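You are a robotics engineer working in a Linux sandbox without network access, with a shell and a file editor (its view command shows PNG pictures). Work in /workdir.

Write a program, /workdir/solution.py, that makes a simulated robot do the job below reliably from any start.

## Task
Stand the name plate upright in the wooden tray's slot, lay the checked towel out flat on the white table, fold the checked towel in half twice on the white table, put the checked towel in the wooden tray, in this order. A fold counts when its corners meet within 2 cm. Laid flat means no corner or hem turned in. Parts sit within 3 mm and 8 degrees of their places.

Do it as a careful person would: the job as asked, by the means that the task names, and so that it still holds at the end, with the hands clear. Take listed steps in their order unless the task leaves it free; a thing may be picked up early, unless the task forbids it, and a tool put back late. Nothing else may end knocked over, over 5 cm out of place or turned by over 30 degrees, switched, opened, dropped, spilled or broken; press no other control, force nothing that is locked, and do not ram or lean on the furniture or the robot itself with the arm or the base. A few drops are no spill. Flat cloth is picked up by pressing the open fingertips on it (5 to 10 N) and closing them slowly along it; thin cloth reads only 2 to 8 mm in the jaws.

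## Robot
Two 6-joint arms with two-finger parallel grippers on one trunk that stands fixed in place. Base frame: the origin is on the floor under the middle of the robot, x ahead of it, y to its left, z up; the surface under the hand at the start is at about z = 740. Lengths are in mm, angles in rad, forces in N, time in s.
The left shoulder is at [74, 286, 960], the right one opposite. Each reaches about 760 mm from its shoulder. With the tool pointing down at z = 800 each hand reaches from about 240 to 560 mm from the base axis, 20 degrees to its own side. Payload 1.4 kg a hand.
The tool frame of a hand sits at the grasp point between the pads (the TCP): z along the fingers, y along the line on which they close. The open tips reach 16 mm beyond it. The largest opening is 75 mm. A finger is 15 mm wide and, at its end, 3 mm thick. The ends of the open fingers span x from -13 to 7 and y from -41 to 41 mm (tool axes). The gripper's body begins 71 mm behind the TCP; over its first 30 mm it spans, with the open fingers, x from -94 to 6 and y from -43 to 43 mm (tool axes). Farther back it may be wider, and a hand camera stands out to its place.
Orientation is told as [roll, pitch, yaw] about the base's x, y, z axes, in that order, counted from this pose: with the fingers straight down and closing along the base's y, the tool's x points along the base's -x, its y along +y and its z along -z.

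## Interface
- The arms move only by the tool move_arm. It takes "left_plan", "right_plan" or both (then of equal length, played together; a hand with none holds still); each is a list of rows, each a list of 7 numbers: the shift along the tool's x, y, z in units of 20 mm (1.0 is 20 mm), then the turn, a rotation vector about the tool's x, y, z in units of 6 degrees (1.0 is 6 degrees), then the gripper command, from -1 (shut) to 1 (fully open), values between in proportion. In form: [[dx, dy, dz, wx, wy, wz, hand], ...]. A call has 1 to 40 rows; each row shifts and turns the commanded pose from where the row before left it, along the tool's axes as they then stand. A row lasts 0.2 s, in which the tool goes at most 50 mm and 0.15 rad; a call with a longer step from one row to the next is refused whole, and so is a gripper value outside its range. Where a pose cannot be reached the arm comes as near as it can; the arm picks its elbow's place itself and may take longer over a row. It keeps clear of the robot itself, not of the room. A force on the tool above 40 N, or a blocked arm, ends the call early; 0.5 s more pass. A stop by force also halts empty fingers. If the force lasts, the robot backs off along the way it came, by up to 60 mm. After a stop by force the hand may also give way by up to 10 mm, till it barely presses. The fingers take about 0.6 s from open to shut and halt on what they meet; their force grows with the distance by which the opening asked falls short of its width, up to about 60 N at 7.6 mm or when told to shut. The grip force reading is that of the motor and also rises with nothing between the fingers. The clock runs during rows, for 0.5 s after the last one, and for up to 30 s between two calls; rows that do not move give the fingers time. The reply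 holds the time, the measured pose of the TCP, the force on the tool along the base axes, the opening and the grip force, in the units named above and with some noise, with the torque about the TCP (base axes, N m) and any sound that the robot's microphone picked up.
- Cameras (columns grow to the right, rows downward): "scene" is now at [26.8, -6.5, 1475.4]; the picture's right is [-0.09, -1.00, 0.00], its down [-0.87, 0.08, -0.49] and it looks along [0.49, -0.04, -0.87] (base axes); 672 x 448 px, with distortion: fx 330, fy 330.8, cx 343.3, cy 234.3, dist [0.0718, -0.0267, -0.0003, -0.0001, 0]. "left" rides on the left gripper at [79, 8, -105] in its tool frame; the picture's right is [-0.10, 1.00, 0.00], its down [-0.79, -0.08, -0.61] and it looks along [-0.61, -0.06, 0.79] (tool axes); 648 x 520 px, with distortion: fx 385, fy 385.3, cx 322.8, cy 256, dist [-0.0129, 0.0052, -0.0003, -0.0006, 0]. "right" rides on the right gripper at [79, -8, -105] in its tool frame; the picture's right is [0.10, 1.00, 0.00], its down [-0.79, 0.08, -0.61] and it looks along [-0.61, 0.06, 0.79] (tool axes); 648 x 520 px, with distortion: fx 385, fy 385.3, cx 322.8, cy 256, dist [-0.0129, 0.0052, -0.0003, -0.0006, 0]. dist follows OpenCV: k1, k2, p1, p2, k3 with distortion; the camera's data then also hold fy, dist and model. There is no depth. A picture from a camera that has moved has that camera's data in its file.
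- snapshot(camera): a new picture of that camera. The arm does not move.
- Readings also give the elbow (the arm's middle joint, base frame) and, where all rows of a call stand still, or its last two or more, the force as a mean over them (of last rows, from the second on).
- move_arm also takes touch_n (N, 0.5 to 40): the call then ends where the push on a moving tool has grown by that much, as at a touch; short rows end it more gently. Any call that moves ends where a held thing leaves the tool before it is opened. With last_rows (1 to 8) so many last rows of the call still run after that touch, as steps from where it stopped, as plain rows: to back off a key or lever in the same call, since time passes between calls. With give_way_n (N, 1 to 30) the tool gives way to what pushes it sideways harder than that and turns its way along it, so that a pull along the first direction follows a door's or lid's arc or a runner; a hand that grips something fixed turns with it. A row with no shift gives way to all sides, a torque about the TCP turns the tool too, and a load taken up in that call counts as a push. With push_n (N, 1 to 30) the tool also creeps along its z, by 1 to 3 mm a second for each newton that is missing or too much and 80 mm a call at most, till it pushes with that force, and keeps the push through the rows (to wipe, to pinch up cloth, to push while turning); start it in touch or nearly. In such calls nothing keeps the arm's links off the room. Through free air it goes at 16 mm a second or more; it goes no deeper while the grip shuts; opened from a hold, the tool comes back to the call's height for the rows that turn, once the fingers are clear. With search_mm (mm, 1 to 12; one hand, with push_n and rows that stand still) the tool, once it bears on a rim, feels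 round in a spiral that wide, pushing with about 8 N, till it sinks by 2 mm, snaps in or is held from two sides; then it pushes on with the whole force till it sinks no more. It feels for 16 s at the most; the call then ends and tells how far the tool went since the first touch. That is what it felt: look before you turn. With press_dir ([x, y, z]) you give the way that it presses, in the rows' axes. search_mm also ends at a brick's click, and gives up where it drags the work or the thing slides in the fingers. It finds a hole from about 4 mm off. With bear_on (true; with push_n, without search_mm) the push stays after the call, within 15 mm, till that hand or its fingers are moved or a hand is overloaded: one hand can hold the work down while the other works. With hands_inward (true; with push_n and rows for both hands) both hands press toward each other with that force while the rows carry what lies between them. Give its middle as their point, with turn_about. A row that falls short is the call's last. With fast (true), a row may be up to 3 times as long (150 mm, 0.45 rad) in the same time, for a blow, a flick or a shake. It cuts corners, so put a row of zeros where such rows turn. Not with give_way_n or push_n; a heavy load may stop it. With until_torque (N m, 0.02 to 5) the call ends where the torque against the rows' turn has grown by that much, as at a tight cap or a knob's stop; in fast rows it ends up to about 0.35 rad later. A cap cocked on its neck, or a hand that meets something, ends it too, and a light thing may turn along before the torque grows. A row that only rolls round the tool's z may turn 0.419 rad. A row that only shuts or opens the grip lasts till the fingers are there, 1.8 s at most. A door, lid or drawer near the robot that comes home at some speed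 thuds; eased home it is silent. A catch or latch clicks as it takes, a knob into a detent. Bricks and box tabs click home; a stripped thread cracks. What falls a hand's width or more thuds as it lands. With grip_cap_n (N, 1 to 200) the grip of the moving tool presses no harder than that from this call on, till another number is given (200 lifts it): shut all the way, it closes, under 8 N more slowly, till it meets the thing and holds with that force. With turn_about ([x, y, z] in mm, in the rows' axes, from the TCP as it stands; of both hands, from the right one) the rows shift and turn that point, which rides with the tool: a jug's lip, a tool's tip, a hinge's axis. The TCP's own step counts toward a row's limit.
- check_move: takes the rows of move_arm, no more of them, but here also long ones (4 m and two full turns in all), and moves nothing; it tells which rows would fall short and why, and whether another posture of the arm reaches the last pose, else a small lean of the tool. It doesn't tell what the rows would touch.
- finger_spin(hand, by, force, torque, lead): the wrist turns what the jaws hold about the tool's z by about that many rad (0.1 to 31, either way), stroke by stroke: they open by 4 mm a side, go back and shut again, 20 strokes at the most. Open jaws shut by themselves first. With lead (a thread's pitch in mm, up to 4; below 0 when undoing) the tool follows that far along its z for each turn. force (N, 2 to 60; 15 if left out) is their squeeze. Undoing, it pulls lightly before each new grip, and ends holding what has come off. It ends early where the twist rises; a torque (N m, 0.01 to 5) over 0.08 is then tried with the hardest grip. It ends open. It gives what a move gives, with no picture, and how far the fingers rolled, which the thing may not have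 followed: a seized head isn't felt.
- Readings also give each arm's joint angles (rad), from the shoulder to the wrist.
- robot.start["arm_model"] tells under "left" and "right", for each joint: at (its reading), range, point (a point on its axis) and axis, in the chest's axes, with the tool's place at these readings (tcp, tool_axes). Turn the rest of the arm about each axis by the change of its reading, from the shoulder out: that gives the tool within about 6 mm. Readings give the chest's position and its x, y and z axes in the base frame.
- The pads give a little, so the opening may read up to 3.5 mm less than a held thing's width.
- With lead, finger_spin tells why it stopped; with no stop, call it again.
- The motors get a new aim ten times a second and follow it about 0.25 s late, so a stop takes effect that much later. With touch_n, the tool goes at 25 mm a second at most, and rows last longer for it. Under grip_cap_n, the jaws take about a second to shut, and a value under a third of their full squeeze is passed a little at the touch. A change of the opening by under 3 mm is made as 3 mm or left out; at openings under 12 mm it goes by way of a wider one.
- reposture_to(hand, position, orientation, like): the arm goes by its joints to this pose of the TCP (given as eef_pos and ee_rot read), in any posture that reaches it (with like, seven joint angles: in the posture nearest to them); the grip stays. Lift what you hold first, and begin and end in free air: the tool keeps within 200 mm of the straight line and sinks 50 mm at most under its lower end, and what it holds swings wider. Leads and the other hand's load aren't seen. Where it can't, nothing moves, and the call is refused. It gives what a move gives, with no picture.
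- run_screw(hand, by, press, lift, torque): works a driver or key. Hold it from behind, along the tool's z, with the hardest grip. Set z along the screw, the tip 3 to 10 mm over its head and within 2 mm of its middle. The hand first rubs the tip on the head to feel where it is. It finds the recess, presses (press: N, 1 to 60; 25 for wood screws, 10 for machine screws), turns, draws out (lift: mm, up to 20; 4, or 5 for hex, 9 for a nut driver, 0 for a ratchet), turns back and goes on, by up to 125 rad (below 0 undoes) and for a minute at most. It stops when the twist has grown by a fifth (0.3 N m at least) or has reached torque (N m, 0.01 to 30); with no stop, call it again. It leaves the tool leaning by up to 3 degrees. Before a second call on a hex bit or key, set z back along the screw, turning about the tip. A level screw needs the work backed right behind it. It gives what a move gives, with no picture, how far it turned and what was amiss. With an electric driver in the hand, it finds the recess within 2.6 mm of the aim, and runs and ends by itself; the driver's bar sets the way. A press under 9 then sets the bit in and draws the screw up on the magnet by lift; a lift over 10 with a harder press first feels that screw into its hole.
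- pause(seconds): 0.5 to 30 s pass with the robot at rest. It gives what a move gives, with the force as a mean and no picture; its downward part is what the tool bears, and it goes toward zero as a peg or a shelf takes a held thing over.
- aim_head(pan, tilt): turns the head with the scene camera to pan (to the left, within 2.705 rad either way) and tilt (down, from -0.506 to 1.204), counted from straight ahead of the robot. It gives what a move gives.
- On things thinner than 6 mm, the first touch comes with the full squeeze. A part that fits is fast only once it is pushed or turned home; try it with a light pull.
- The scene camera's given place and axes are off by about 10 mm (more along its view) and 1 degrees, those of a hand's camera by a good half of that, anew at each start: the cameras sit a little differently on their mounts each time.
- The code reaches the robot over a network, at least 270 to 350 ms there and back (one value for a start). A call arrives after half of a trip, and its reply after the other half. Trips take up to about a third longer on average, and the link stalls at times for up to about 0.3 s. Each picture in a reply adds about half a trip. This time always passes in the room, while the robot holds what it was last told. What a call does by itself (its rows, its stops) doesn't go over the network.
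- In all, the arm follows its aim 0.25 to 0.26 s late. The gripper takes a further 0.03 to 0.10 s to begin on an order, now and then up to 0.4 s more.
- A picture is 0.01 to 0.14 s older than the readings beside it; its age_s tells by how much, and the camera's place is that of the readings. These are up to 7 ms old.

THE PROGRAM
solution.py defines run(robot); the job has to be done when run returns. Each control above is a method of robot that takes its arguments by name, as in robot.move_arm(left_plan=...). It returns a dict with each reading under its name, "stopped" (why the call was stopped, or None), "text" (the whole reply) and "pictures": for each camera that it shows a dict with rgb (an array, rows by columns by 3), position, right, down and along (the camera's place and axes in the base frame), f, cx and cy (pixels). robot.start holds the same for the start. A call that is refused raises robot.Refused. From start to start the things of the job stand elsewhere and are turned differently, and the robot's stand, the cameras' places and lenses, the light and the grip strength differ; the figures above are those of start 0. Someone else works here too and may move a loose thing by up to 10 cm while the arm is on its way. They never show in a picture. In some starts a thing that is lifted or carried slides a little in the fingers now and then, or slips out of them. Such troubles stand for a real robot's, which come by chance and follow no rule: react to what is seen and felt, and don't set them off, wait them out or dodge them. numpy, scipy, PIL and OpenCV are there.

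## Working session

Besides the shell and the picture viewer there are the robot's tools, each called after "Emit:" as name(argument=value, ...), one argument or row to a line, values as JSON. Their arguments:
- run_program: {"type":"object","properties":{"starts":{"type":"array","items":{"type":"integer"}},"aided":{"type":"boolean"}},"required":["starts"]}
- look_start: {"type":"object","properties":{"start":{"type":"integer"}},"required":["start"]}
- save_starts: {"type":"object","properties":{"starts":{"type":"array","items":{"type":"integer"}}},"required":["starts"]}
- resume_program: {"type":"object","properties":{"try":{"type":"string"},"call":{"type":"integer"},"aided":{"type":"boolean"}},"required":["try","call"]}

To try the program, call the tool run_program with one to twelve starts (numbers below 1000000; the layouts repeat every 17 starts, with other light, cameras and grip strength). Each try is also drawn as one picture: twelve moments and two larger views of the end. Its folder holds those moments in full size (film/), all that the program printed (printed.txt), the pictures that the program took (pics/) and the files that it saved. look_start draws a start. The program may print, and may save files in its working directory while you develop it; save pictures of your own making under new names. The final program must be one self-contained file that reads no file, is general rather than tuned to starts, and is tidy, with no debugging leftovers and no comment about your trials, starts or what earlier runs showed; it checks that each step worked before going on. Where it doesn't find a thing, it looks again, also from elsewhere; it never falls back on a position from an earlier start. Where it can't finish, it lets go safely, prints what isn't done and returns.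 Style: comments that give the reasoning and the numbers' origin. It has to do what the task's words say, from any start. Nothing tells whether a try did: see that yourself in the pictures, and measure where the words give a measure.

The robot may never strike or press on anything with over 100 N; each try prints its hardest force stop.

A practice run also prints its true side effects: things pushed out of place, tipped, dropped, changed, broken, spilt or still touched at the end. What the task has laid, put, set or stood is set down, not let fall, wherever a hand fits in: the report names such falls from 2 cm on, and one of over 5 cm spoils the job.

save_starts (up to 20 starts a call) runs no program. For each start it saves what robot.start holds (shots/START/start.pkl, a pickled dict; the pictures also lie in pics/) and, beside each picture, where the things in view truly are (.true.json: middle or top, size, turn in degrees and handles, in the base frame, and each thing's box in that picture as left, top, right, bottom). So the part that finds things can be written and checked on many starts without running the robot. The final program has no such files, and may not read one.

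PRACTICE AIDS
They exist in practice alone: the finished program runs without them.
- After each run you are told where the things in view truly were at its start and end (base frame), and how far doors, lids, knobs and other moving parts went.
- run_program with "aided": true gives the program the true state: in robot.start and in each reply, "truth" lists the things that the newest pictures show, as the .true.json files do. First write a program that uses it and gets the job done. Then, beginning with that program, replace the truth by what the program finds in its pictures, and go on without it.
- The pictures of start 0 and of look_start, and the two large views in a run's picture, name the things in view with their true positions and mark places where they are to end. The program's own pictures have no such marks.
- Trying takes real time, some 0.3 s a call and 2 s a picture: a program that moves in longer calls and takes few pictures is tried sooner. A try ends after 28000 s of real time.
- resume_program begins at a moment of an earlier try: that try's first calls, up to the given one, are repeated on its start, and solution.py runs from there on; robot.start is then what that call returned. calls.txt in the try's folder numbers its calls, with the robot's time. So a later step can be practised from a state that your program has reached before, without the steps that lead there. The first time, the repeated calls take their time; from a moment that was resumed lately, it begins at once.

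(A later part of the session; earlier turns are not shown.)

Emit:
run_program(
  starts=[1003,2007,3012,4016,5004,6008,7012,8016,9003,10007,11013,12000],
)

```text
start 1003: the program ran to its end; ended at 632 s after 280 calls; force stops 1, the hardest at 40 N; side effects: none; picture: runs/152_start1003/film.png
truly, at the start (base frame, mm): name plate middle [210.0, -448.0, 768.0], turned -102.0 degrees; checked towel middle [447.0, 238.0, 759.0], its own corners [[408.0, 245.0, 741.0], [339.0, 164.0, 770.0], [445.0, 144.0, 741.0], [608.0, 287.0, 741.0]], 30% lying open; white table top [480.0, -55.0, 740.0], turned -90.0 degrees; linen tray top [470.0, -420.0, 746.0], turned -90.0 degrees; wooden tray middle [461.0, -420.0, 755.0], turned -90.0 degrees
truly, at the end (base frame, mm): name plate middle [316.0, -420.0, 774.0], turned -90.0 degrees; checked towel middle [457.0, -431.0, 750.0], its own corners [[544.0, -346.0, 754.0], [550.0, -347.0, 751.0], [555.0, -345.0, 750.0], [551.0, -346.0, 747.0]], 25% lying open; white table top [480.0, -55.0, 740.0], turned -90.0 degrees; linen tray top [470.0, -420.0, 746.0], turned -90.0 degrees; wooden tray middle [461.0, -420.0, 755.0], turned -90.0 degrees
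Done: the name plate stands in the slot, and the towel lies in the tray, folded twice.

start 2007: the program ran to its end; ended at 704 s after 312 calls; force stops 0; side effects: none; picture: runs/152_start2007/film.png
truly, at the start (base frame, mm): name plate middle [319.0, -364.0, 768.0], turned -89.0 degrees; checked towel middle [547.0, 238.0, 759.0], its own corners [[508.0, 245.0, 741.0], [439.0, 164.0, 770.0], [545.0, 144.0, 741.0], [708.0, 287.0, 741.0]], 30% lying open; white table top [580.0, -55.0, 740.0], turned -90.0 degrees; wooden tray middle [561.0, -420.0, 755.0], turned -90.0 degrees
truly, at the end (base frame, mm): name plate middle [416.0, -421.0, 774.0], turned -90.0 degrees; checked towel middle [561.0, -435.0, 750.0], its own corners [[662.0, -359.0, 753.0], [664.0, -360.0, 752.0], [664.0, -355.0, 751.0], [663.0, -356.0, 747.0]], 26% lying open; white table top [580.0, -55.0, 740.0], turned -90.0 degrees; linen tray top [570.0, -420.0, 746.0], turned -90.0 degrees; wooden tray middle [561.0, -420.0, 755.0], turned -90.0 degrees
Done: the name plate stands in the slot, and the towel lies in the tray, folded twice.

start 3012: the program ran to its end; ended at 621 s after 274 calls; force stops 0; side effects: none; picture: runs/152_start3012/film.png
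truly, at the start (base frame, mm): name plate middle [210.0, -361.0, 768.0], turned -75.0 degrees; checked towel middle [397.0, 238.0, 759.0], its own corners [[358.0, 245.0, 741.0], [289.0, 164.0, 770.0], [395.0, 144.0, 741.0], [558.0, 287.0, 741.0]], 30% lying open; white table top [430.0, -55.0, 740.0], turned -90.0 degrees; linen tray top [420.0, -420.0, 746.0], turned -90.0 degrees; wooden tray middle [411.0, -420.0, 755.0], turned -90.0 degrees
truly, at the end (base frame, mm): name plate middle [266.0, -420.0, 774.0], turned -90.0 degrees; checked towel middle [408.0, -423.0, 752.0], its own corners [[506.0, -349.0, 747.0], [452.0, -398.0, 749.0], [513.0, -356.0, 748.0], [508.0, -354.0, 747.0]], 24% lying open; white table top [430.0, -55.0, 740.0], turned -90.0 degrees; linen tray top [420.0, -420.0, 746.0], turned -90.0 degrees; wooden tray middle [411.0, -420.0, 755.0], turned -90.0 degrees
Done: the name plate stands in the slot, and the towel lies in the tray, folded twice.

start 4016: the program ran to its end; ended at 676 s after 286 calls; force stops 1, the hardest at 40 N; side effects: none; picture: runs/152_start4016/film.png
truly, at the start (base frame, mm): name plate middle [249.0, -356.0, 768.0], turned -122.0 degrees; checked towel middle [447.0, 388.0, 759.0], its own corners [[408.0, 395.0, 741.0], [339.0, 314.0, 770.0], [445.0, 294.0, 741.0], [608.0, 437.0, 741.0]], 30% lying open; white table top [480.0, 95.0, 740.0], turned -90.0 degrees; linen tray top [470.0, -270.0, 746.0], turned -90.0 degrees; wooden tray middle [461.0, -270.0, 755.0], turned -90.0 degrees
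truly, at the end (base frame, mm): name plate middle [316.0, -271.0, 774.0], turned -90.0 degrees; checked towel middle [456.0, -283.0, 750.0], its own corners [[543.0, -199.0, 757.0], [546.0, -196.0, 755.0], [552.0, -193.0, 751.0], [548.0, -193.0, 747.0]], 26% lying open; white table top [480.0, 95.0, 740.0], turned -90.0 degrees; linen tray top [470.0, -270.0, 746.0], turned -90.0 degrees; wooden tray middle [461.0, -270.0, 755.0], turned -90.0 degrees
Done: the name plate stands in the slot, and the towel lies in the tray, folded twice.

start 5004: the program ran to its end; ended at 621 s after 267 calls; force stops 0; side effects: none; picture: runs/152_start5004/film.png
truly, at the start (base frame, mm): name plate middle [207.0, -370.0, 768.0], turned -91.0 degrees; checked towel middle [447.0, 288.0, 759.0], its own corners [[408.0, 295.0, 741.0], [339.0, 214.0, 770.0], [445.0, 194.0, 741.0], [608.0, 337.0, 741.0]], 30% lying open; white table top [480.0, -5.0, 740.0], turned -90.0 degrees; linen tray top [470.0, -370.0, 746.0], turned -90.0 degrees; wooden tray middle [461.0, -370.0, 755.0], turned -90.0 degrees
truly, at the end (base frame, mm): name plate middle [317.0, -369.0, 774.0], turned -90.0 degrees; checked towel middle [456.0, -382.0, 750.0], its own corners [[550.0, -295.0, 752.0], [554.0, -296.0, 751.0], [549.0, -300.0, 749.0], [546.0, -301.0, 747.0]], 26% lying open; white table top [480.0, -5.0, 740.0], turned -90.0 degrees; linen tray top [470.0, -370.0, 746.0], turned -90.0 degrees; wooden tray middle [461.0, -370.0, 755.0], turned -90.0 degrees
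Done: the name plate stands in the slot, and the towel lies in the tray, folded twice.

start 6008: the program ran to its end; ended at 646 s after 288 calls; force stops 0; side effects: none; picture: runs/152_start6008/film.png
truly, at the start (base frame, mm): name plate middle [358.0, -180.0, 768.0], turned -115.0 degrees; checked towel middle [547.0, 388.0, 759.0], its own corners [[508.0, 395.0, 741.0], [439.0, 314.0, 770.0], [545.0, 294.0, 741.0], [708.0, 437.0, 741.0]], 30% lying open; white table top [580.0, 95.0, 740.0], turned -90.0 degrees; linen tray top [570.0, -270.0, 746.0], turned -90.0 degrees; wooden tray middle [561.0, -270.0, 755.0], turned -90.0 degrees
truly, at the end (base frame, mm): name plate middle [416.0, -270.0, 774.0], turned -91.0 degrees; checked towel middle [561.0, -278.0, 750.0], its own corners [[657.0, -192.0, 752.0], [658.0, -193.0, 751.0], [662.0, -198.0, 750.0], [657.0, -199.0, 747.0]], 26% lying open; white table top [580.0, 95.0, 740.0], turned -90.0 degrees; linen tray top [570.0, -270.0, 746.0], turned -90.0 degrees
Done: the name plate stands in the slot, and the towel lies in the tray, folded twice.

start 7012: the program ran to its end; ended at 629 s after 276 calls; force stops 0; side effects: none; picture: runs/152_start7012/film.png
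truly, at the start (base frame, mm): name plate middle [329.0, -442.0, 768.0], turned -107.0 degrees; checked towel middle [497.0, 188.0, 759.0], its own corners [[458.0, 195.0, 741.0], [389.0, 114.0, 770.0], [495.0, 94.0, 741.0], [658.0, 237.0, 741.0]], 30% lying open; white table top [530.0, -105.0, 740.0], turned -90.0 degrees; linen tray top [520.0, -470.0, 746.0], turned -90.0 degrees; wooden tray middle [511.0, -470.0, 755.0], turned -90.0 degrees
truly, at the end (base frame, mm): name plate middle [366.0, -470.0, 774.0], turned -90.0 degrees; checked towel middle [509.0, -476.0, 750.0], its own corners [[600.0, -390.0, 753.0], [606.0, -389.0, 751.0], [602.0, -389.0, 749.0], [599.0, -389.0, 747.0]], 26% lying open; white table top [530.0, -105.0, 740.0], turned -90.0 degrees; linen tray top [520.0, -470.0, 746.0], turned -90.0 degrees; wooden tray middle [511.0, -470.0, 755.0], turned -90.0 degrees
Done: the name plate stands in the slot, and the towel lies in the tray, folded twice.

start 8016: the program ran to its end; ended at 731 s after 338 calls; force stops 0; side effects: none; picture: runs/152_start8016/film.png
truly, at the start (base frame, mm): name plate middle [276.0, -302.0, 768.0], turned -74.0 degrees; checked towel middle [497.0, 288.0, 759.0], its own corners [[458.0, 295.0, 741.0], [389.0, 214.0, 770.0], [495.0, 194.0, 741.0], [658.0, 337.0, 741.0]], 30% lying open; white table top [530.0, -5.0, 740.0], turned -90.0 degrees; linen tray top [520.0, -370.0, 746.0], turned -90.0 degrees; wooden tray middle [511.0, -370.0, 755.0], turned -90.0 degrees
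truly, at the end (base frame, mm): name plate middle [366.0, -371.0, 774.0], turned -90.0 degrees; checked towel middle [384.0, -8.0, 751.0], its own corners [[374.0, 20.0, 747.0], [442.0, -170.0, 741.0], [335.0, -133.0, 741.0], [368.0, 85.0, 741.0]], 25% lying open; white table top [530.0, -5.0, 740.0], turned -90.0 degrees; linen tray top [520.0, -370.0, 746.0], turned -90.0 degrees; wooden tray middle [511.0, -370.0, 755.0], turned -90.0 degrees
Not done: lay the towel out flat, fold it once, fold it again, put it in the tray (Trouble('the towel does not lie flat')).

start 9003: the program ran to its end; ended at 626 s after 272 calls; force stops 0; side effects: none; picture: runs/152_start9003/film.png
truly, at the start (base frame, mm): name plate middle [228.0, -358.0, 768.0], turned -73.0 degrees; checked towel middle [397.0, 388.0, 759.0], its own corners [[358.0, 395.0, 741.0], [289.0, 314.0, 770.0], [395.0, 294.0, 741.0], [558.0, 437.0, 741.0]], 30% lying open; white table top [430.0, 95.0, 740.0], turned -90.0 degrees; linen tray top [420.0, -270.0, 746.0], turned -90.0 degrees; wooden tray middle [411.0, -270.0, 755.0], turned -90.0 degrees
truly, at the end (base frame, mm): name plate middle [266.0, -269.0, 774.0], turned -90.0 degrees; checked towel middle [406.0, -277.0, 754.0], its own corners [[500.0, -218.0, 757.0], [497.0, -189.0, 760.0], [503.0, -204.0, 750.0], [499.0, -204.0, 747.0]], 23% lying open; white table top [430.0, 95.0, 740.0], turned -90.0 degrees; linen tray top [420.0, -270.0, 746.0], turned -90.0 degrees; wooden tray middle [411.0, -270.0, 755.0], turned -90.0 degrees
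Done: the name plate stands in the slot, and the towel lies in the tray, folded twice.

start 10007: the program ran to its end; ended at 629 s after 285 calls; force stops 0; side effects: none; picture: runs/152_start10007/film.png
truly, at the start (base frame, mm): name plate middle [181.0, -220.0, 768.0], turned -94.0 degrees; checked towel middle [397.0, 388.0, 759.0], its own corners [[358.0, 395.0, 741.0], [289.0, 314.0, 770.0], [395.0, 294.0, 741.0], [558.0, 437.0, 741.0]], 30% lying open; white table top [430.0, 95.0, 740.0], turned -90.0 degrees; linen tray top [420.0, -270.0, 746.0], turned -90.0 degrees; wooden tray middle [411.0, -270.0, 755.0], turned -90.0 degrees
truly, at the end (base frame, mm): name plate middle [266.0, -269.0, 774.0], turned -90.0 degrees; checked towel middle [403.0, -276.0, 751.0], its own corners [[503.0, -199.0, 752.0], [506.0, -197.0, 751.0], [503.0, -201.0, 749.0], [499.0, -201.0, 747.0]], 26% lying open; white table top [430.0, 95.0, 740.0], turned -90.0 degrees; linen tray top [420.0, -270.0, 746.0], turned -90.0 degrees; wooden tray middle [411.0, -270.0, 755.0], turned -90.0 degrees
Done: the name plate stands in the slot, and the towel lies in the tray, folded twice.

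start 11013: the program ran to its end; ended at 652 s after 281 calls; force stops 0; side effects: none; picture: runs/152_start11013/film.png
truly, at the start (base frame, mm): name plate middle [335.0, -290.0, 768.0], turned -83.0 degrees; checked towel middle [547.0, 338.0, 759.0], its own corners [[508.0, 345.0, 741.0], [439.0, 264.0, 770.0], [545.0, 244.0, 741.0], [708.0, 387.0, 741.0]], 30% lying open; white table top [580.0, 45.0, 740.0], turned -90.0 degrees; linen tray top [570.0, -320.0, 746.0], turned -90.0 degrees; wooden tray middle [561.0, -320.0, 755.0], turned -90.0 degrees
truly, at the end (base frame, mm): name plate middle [416.0, -320.0, 774.0], turned -90.0 degrees; checked towel middle [556.0, -326.0, 750.0], its own corners [[661.0, -250.0, 752.0], [665.0, -252.0, 751.0], [660.0, -255.0, 749.0], [656.0, -255.0, 747.0]], 26% lying open; white table top [580.0, 45.0, 740.0], turned -90.0 degrees; linen tray top [570.0, -320.0, 746.0], turned -90.0 degrees; wooden tray middle [561.0, -320.0, 755.0], turned -90.0 degrees
Done: the name plate stands in the slot, and the towel lies in the tray, folded twice.

start 12000: the program ran to its end; ended at 712 s after 299 calls; force stops 0; side effects: none; picture: runs/152_start12000/film.png
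truly, at the start (base frame, mm): name plate middle [215.0, -257.0, 768.0], turned -102.0 degrees; checked towel middle [447.0, 338.0, 759.0], its own corners [[408.0, 345.0, 741.0], [339.0, 264.0, 770.0], [445.0, 244.0, 741.0], [608.0, 387.0, 741.0]], 30% lying open; white table top [480.0, 45.0, 740.0], turned -90.0 degrees; linen tray top [470.0, -320.0, 746.0], turned -90.0 degrees; wooden tray middle [461.0, -320.0, 755.0], turned -90.0 degrees
truly, at the end (base frame, mm): name plate middle [316.0, -321.0, 774.0], turned -90.0 degrees; checked towel middle [464.0, 60.0, 744.0], its own corners [[549.0, 282.0, 748.0], [344.0, 242.0, 741.0], [337.0, -161.0, 741.0], [556.0, -138.0, 744.0]], 81% lying open; white table top [480.0, 45.0, 740.0], turned -90.0 degrees; linen tray top [470.0, -320.0, 746.0], turned -90.0 degrees; wooden tray middle [461.0, -320.0, 755.0], turned -90.0 degrees
Not done: lay the towel out flat, fold it once, fold it again, put it in the tray (Trouble('the towel does not lie flat')).
```

```bash
cd /workdir; ls runs | tail -15; ls runs/152_start3012 runs/152_start3012/film; wc -l src/*.py
```

```text
151_start82
151_start83
151_start94
152_start10007
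152_start1003
152_start11013
152_start12000
152_start2007
152_start3012
152_start4016
152_start5004
152_start6008
152_start7012
152_start8016
152_start9003
runs/152_start3012:
calls.txt
film
film.png
pics
printed.txt
solution.py

runs/152_start3012/film:
00_0s.png
01_28s.png
02_79s.png
03_114s.png
04_159s.png
05_207s.png
06_320s.png
07_400s.png
08_465s.png
09_487s.png
10_576s.png
11_621s.png
   396 src/a_core.py
   163 src/b_tray.py
   154 src/c_plate.py
   293 src/d_towel.py
   107 src/dev.py
   324 src/j_job.py
   300 src/k_cloth.py
   295 src/l_flat.py
   465 src/m_fold.py
    25 src/n_main.py
  2522 total
```

```bash
cd /workdir; cat src/l_flat.py
```

```text
# ---------------------------------------------------------------- step 2: laying the towel flat

HEM_SPAN = WIDE_SPAN + 30        # with room to open the jaws
PATIENCE = 700.0                 # s on the clock; laying the towel out takes about 200


def corner_spot(frame, toward):
    """The grip at a corner, for the one of its two hems that runs more nearly toward that heading."""
    axis = int(np.sin(toward - frame[2] - np.pi / 4) > 0)
    return Spot(out_of(frame, np.roll(HEM_GRIP, axis)), frame[2] + np.pi / 2 * (1 - axis), frame[2] + np.pi / 4)


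def clean_corners(sheets):
    return [corner.frame for sheet in sheets for corner in sheet.corners if corner.flaw < CLEAN]


def hem_spots(sheet, k, insets):
    """The two grips on the hem that starts at corner k, and how far apart they are on the cloth.
    A flap that is turned in may reach 30 mm farther than it shows."""
    first, last = HEM_GRIP[0] + insets + 30 * (insets > 0)
    span = TOWEL[k % 2] - first - last
    frames = sheet.frames(out_of(CORNERS[k], vec((first, HEM_GRIP[1]), (first + span, HEM_GRIP[1])))) + (0, 0, CORNERS[k][2])
    return [Spot(frame[:2], frame[2] + np.pi / 2, frame[2] + turn) for frame, turn in zip(frames, (np.pi / 4, 3 * np.pi / 4))], span


class Flattening(ClothHands):
    """Looks, does what helps most, and looks again."""

    def run(self):
        self.before, self.stalls, fetched = np.inf, 0, False       # before: the faults before the last pass
        self.cornered = set()                                      # the hands whose last grip was on a true corner
        self.brushed = set()                                       # the corners that were brushed open since the last pass
        for _ in range(30):
            if self.body.now["time"] > PATIENCE:
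                break
            top = self.station.find_towel()
            sheets = top.sheets()
            try:
                if sheets and self.stalls < 2 and (result := self.improve(sheets, fetched)):
                    if result == "flat":
                        return sheets[0]
                else:
                    self.before, self.stalls = np.inf, 0
                    self.open_up(top, sheets, fetched)
                fetched = False
            except OutOfReach:
                self.put_down()
                self.stalls += fetched
                fetched = True
                self.fetch(self.look())
            except Lost:
                self.put_down()
                self.stalls += 1
        raise Trouble("the towel does not lie flat")

    def improve(self, sheets, fetched):
        """One step with a towel that shows some of a hem: returns "flat", "tried", or None if there is too little."""
        sheet, near = sheets[0], self.room()[0]
        faults, before, self.before = sheet.faults().sum(), self.before, np.inf
        flawed = {k for k in range(4) if sheet.corners[k].flaw > CLEAN}
        if faults <= 6:
            for k in sorted(flawed | {sheet.white_corner(), (sheet.white_corner() + 2) % 4}):
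                try:
                    state = self.brush(sheet, k)
                except OutOfReach:
                    if k in flawed or not fetched:
                        raise
                    continue
                if state == "open":
                    continue
                if state == "tucked":
                    self.turn_over(sheet, k - k % 2)
                elif k in self.brushed:         # it has sprung back
                    self.hem_pass(sheet, k - k % 2, vec(0, 0))
                else:
                    self.brushed.add(k)
                return "tried"
            if faults <= 1 + len(flawed) and sheet.slack() < 12 and abs(np.sin(sheet.corners[0].frame[2])) > 0.7:
                if min(corner.frame[0] for corner in sheet.corners) < near:
                    raise OutOfReach
                return "flat"
        options = []
        for part in sheets[:2]:
            for k in (0, 2):
                insets = part.insets(k)
                spots, span = hem_spots(part, k, insets)
                run = spots[1].point - spots[0].point
                if min(span, norm(run)) >= HEM_SPAN and abs(run[0]) < 1.4 * abs(run[1]):
                    reached = self.within_reach(by_hand(spots))
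                    if reached or not fetched:
                        options.append((span + 50 * reached - 0.1 * spots[0].point[0], part, k, insets))
        if not options:
            return None
        _, part, k, insets = max(options, key=lambda option: option[0])
        stalled = faults > 0.75 * before
        if stalled and part is sheet and not insets.any():
            self.turn_over(sheet, 2 - k)
        else:
            self.stalls = self.stalls + 1 if stalled else self.stalls * (before == np.inf)
            self.hem_pass(part, k, insets)
            self.before = faults
        return "tried"

    def fetch(self, top):
        """Drags the towel within better reach, or back from over the table's edge. Fingertips that only press leave no crease."""
        if not top.cloth.any():
            return
        points, (near, _, y) = top.inner(1), self.room()
        middle, front = points.mean(0), points[:, 0].min()
        if top.share() > 0.8:           # spread out, it has all its corners within reach only there
            shift = vec(max(near + 32, 255) - front, y - middle[1])
        else:
            shift = vec(near + 35 - front if front < near + 8 else max(415 - middle[0], max(near - 30, 245) - front), y - middle[1])
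        shift[1] *= min(1, 40 / abs(shift[1] + 1e-9)) if top.share() < 0.45 and abs(shift[1]) < 330 else 1
        point = points[np.linalg.norm(points - middle - 50 * unit(shift), axis=1).argmin()]
        hand = self.nearer_hand(point + shift / 2)
        try:
            poses = [self.pinch_pose(hand, Spot(place, self.azimuth(hand, point) + np.pi / 2, self.azimuth(hand, point)), 60)
                     for place in (point, point + shift)]
        except OutOfReach:
            return
        self.hover({hand: poses[0]}, 60, opening(60))
        self.body.move({hand: [self.pressed(hand, *pose, 6) for pose in poses] + [(poses[1][0] + 60 * UP, poses[1][1])]}, step=12)

    def inspect(self, hand, top, point, inward):
        """Looks closely at an end of the towel. Returns the frame of an open corner there, the close view, and the
        shift from the scene view to it; frame and shift are None where they don't show."""
        close = self.peer({hand: Spot(point, self.azimuth(hand, point) + np.pi / 2, inward)}, 70)[hand]
        frames = [frame for frame in clean_corners(close.sheets()) if norm(out_of(frame, (28, 28)) - point) < 60]
        shift, likeness = top.offset(close, point, vec(0, 0), 70, 18)
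        return min(frames, key=lambda frame: norm(frame[:2] - point), default=None), close, shift if likeness > 0.6 else None

    def take_end(self, hand, top, ends):
        """Pinches the first of these ends that proves to be an open corner, or else the first within reach."""
        plain = None
        for end in ends:
            point = top.within(end, 40)
            inward = heading(point - end)
            try:
                frame, close, shift = self.inspect(hand, top, point, inward)
            except OutOfReach:
                continue
            if frame is not None:       # the hem whose grip turns the wrist least
                ahead = self.azimuth(hand, point) - SIDE[hand] * 0.3
                self.cornered.add(hand)
                return self.pinch({hand: corner_spot(frame, ahead if np.cos(ahead - frame[2] - np.pi / 4) > 0 else ahead + np.pi)})
            if plain is None and shift is not None:
                plain = Spot(point + shift, inward + wrap(close.grain(point + shift) - inward, np.pi / 2), inward)
        if plain is None:
            raise OutOfReach
        if not self.within_reach({hand: plain}):
            plain = plain._replace(closing=plain.closing + np.pi / 2)
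        self.cornered.discard(hand)
        self.pinch({hand: plain})

    def open_up(self, top, sheets, fetched):
        """From a heap to a roughly spread towel. It hangs from one corner and is laid down toward that
        hand's side; the other hand takes the end that trails, which is a corner or near one."""
        hand, other = OTHER[self.station.near], self.station.near
        middle, side = top.inner(1).mean(0), SIDE[hand]
        if middle[0] > 475 and not fetched:
            raise OutOfReach
        corners = sorted((frame[:2] for frame in clean_corners(sheets)), key=lambda tip: -side * tip[1])
        self.take_end(hand, top, (corners + top.ends(lambda points: np.linalg.norm(points - middle, axis=1), 3))[:4])
        x = max(self.room()[0] + 130, 400)
        way = glide(vec(x, -side * 40), vec(x, side * 460), TABLE_Z + 515, LOW_Z)[:5]
        self.carry({hand: [(at_height(self.body.tip(hand), 900), self.inward(hand))] +
                    [(tip, -side * np.pi / 2) for tip in [way[0] + 15 * UP] + way[1:]]})
        for last in (False, True):
            top = self.look()
            try:
                if not top.cloth.any():
                    raise Lost
                self.take_end(other, top, top.ends(lambda points: -side * points[:, 1], 1))
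                break
            except Lost:
                if last:
                    raise
                self.hover({other: self.body.pose(other)}, 50, 1.0)
        self.spread()
        for _ in range(3):
            if not self.swap():
                break
            self.spread()
        self.let_go(list(self.holds))

    def spread(self):
        """Stretches what the two hands hold and lays it down so that the free side, which comes out best, is the near one."""
        near, _, y = self.room(norm(TOWEL) / 2 + 15)
        span, end = self.stretch(vec(430, y, 1060), 500, both(-90)), max(near + 330, 565)
        self.carry_pair(glide(vec(end - 335, y), vec(end, y), 1050, TABLE_Z + 35), span, both(-90))

    def swap(self):
        """The spread towel shows further corners. One hand takes such a corner instead of what it holds, if that
        brings the two nearer to holding the ends of a long hem. Returns whether one did."""
        top, options = self.look(), []
        sheets = top.sheets()
        for frame in clean_corners(sheets):
            for hand in HANDS:
                kept = self.body.tip(OTHER[hand])
                off, run = sorted(into(frame, kept))
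                on_hem = -70 < off < 110
                # Seen from a corner, the next one is 290 mm off along a short hem and 400 along a long one.
                long = run > (340 if OTHER[hand] in self.cornered else 260)
                spot = corner_spot(frame, heading(kept[:2] - frame[:2]))
                if ((long if on_hem else hand not in self.cornered and run > 220) and SIDE[hand] * (frame[1] - kept[1]) > 60
                        and self.within_reach({hand: spot})):
                    options.append(((hand not in self.cornered, on_hem * run), hand, frame))
        if not options:
            return False
        _, hand, seen = max(options, key=lambda option: option[0])
        self.let_go([hand])
        frame, _, shift = self.inspect(hand, top, out_of(seen, (28, 28)), seen[2] + np.pi / 4)
        if frame is None and shift is None:
            return False
        frame = seen + np.r_[shift, 0] if frame is None else frame
        self.pinch({hand: corner_spot(frame, heading(self.body.tip(OTHER[hand])[:2] - frame[:2]))})
        self.cornered.add(hand)
        return True

    def hem_pass(self, sheet, k, insets):
        """Lifts the towel by a long hem, so that whatever is turned in can fall open, and lays it down with the
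        same face up: going away from the robot (way = 1) if that is the far hem."""
        spots, span = hem_spots(sheet, k, insets)
        hands = by_hand(spots)
        self.take(hands, sheet.top)
        self.brushed.clear()
        near, far, y = self.room()
        way = 1 if hands["left"] is spots[1] else -1
        inward, y = both(-90 - 45 * way), y + way * (insets[0] - insets[1]) / 2
        high = TABLE_Z + 17 + min(np.hypot(TOWEL[1] - HEM_GRIP[1], insets.max()), 380)
        span = self.stretch(vec(450, y, high + 15), span + 12, inward)
        end = max(near + 275, 525) if way > 0 else max(near + 105, 325)
        start = end - 330 if way > 0 else min(far - 60, 700)
        self.carry_pair(glide(vec(start, y), vec(end, y), high, STRIP_Z), span, inward)
        self.set_down(vec(way, 0, 0))

    def set_down(self, out):
        """Lets go of a hem. The strip beyond the fingers hangs along them, so they swing
        outward first: it then lands pointing outward instead of being tucked under."""
        body, goals = self.body, {}
        for hand in self.holds:
            p, R = body.aim(hand)
            tips = p + TIP * R[:, 2], at_height(p + TIP * R[:, 2] + 13 * out, LOW_Z)
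            for tilt in np.radians((35, 25, 15)):
                axes = rot(tilt * np.cross(out, UP)) @ tool_down(yaw_of(R))
                poses = [(tip - TIP * axes[:, 2], axes) for tip in tips]
                if hand not in goals and all(body.arm[hand].fits(*pose) for pose in poses):
                    goals[hand] = poses
        if goals:
            body.move(goals, step=20, by_joints=True)
        self.release(dict.fromkeys(HANDS, 32 * out))

    def brush(self, sheet, k):
        """Looks closely at corner k. A small flap is too light to fall open, so the shut fingers stroke it
        outward and press it down. Returns "open", "brushed" or, if that didn't help, "tucked" (under)."""
        frame, body = sheet.corners[k].frame, self.body
        inward = frame[2] + np.pi / 4
        spot = Spot(out_of(frame, (16, 16)), inward, inward)
        hand = self.nearer_hand(spot.point - sheet.place(TOWEL / 2))
        shifts, views = self.match({hand: spot}, sheet.top)
        before = sheet.tip_ink(k, views[hand], shifts[hand])
        if before > 0.45:
            return "open"
        p, R = self.pinch_pose(hand, shifted(spot, shifts[hand] - 10 * along(inward)[:2]), 60)
        inside = p + 65 * along(inward)
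        body.move({hand: (inside + 45 * UP, R)}, grip=-1.0, rest=1)
        body.move({hand: [(inside + 5 * UP, R), (p + 5 * UP, R), (p - 10 * UP, R), (p + 30 * UP, R)]}, step=9)
        close = self.peer({hand: shifted(spot, shifts[hand])}, 30)[hand]
        after = sheet.tip_ink(k, close, sheet.top.offset(close, spot.point, shifts[hand], 70, 14)[0])
        return "tucked" if after < min(before + 0.15, 0.35) else "brushed"

    def turn_over(self, sheet, hem):
        """What is tucked under stays so however the towel is laid down. A fold off the middle brings the
        underside of that hem into the open, 100 mm wide; a pass from there leaves the towel turned over."""
        near = self.room()[0]
        way = 1 if sheet.place(vec(TOWEL[0] / 2, hem * TOWEL[1] / 2))[0] > sheet.place(TOWEL / 2)[0] else -1
        self.take(line_spots(sheet, TOWEL[1] / 2 + 50 * (1 - hem), HEM_GRIP[0]), sheet.top)
        self.lay_doubled(TOWEL[1] / 2 + 50, TOWEL[0] - 16, way, max(near + 225, 485) if way > 0 else max(near + 70, 330))
        top = self.look()
        reds = top.reds()
        sheets = top.sheets(reds[way * reds[:, 0] < (way * reds[:, 0]).min() + 70]) if len(reds) else []
        if not sheets:
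            raise Lost
        sheet = sheets[0]
        hem = min((0, 2), key=lambda k: np.abs(sheet.on_cloth[:, 1] - k * TOWEL[1] / 2).mean())
        insets = sheet.insets(hem)
        for k in range(2):
            if insets[k] <= 3 * CHECK and (sheet.corners[hem + k].flaw > CLEAN or hem + k == sheet.white_corner()):
                self.brush(sheet, hem + k)
                insets[k] = 0
        if hem_spots(sheet, hem, insets)[1] >= HEM_SPAN:
            self.hem_pass(sheet, hem, insets)
```

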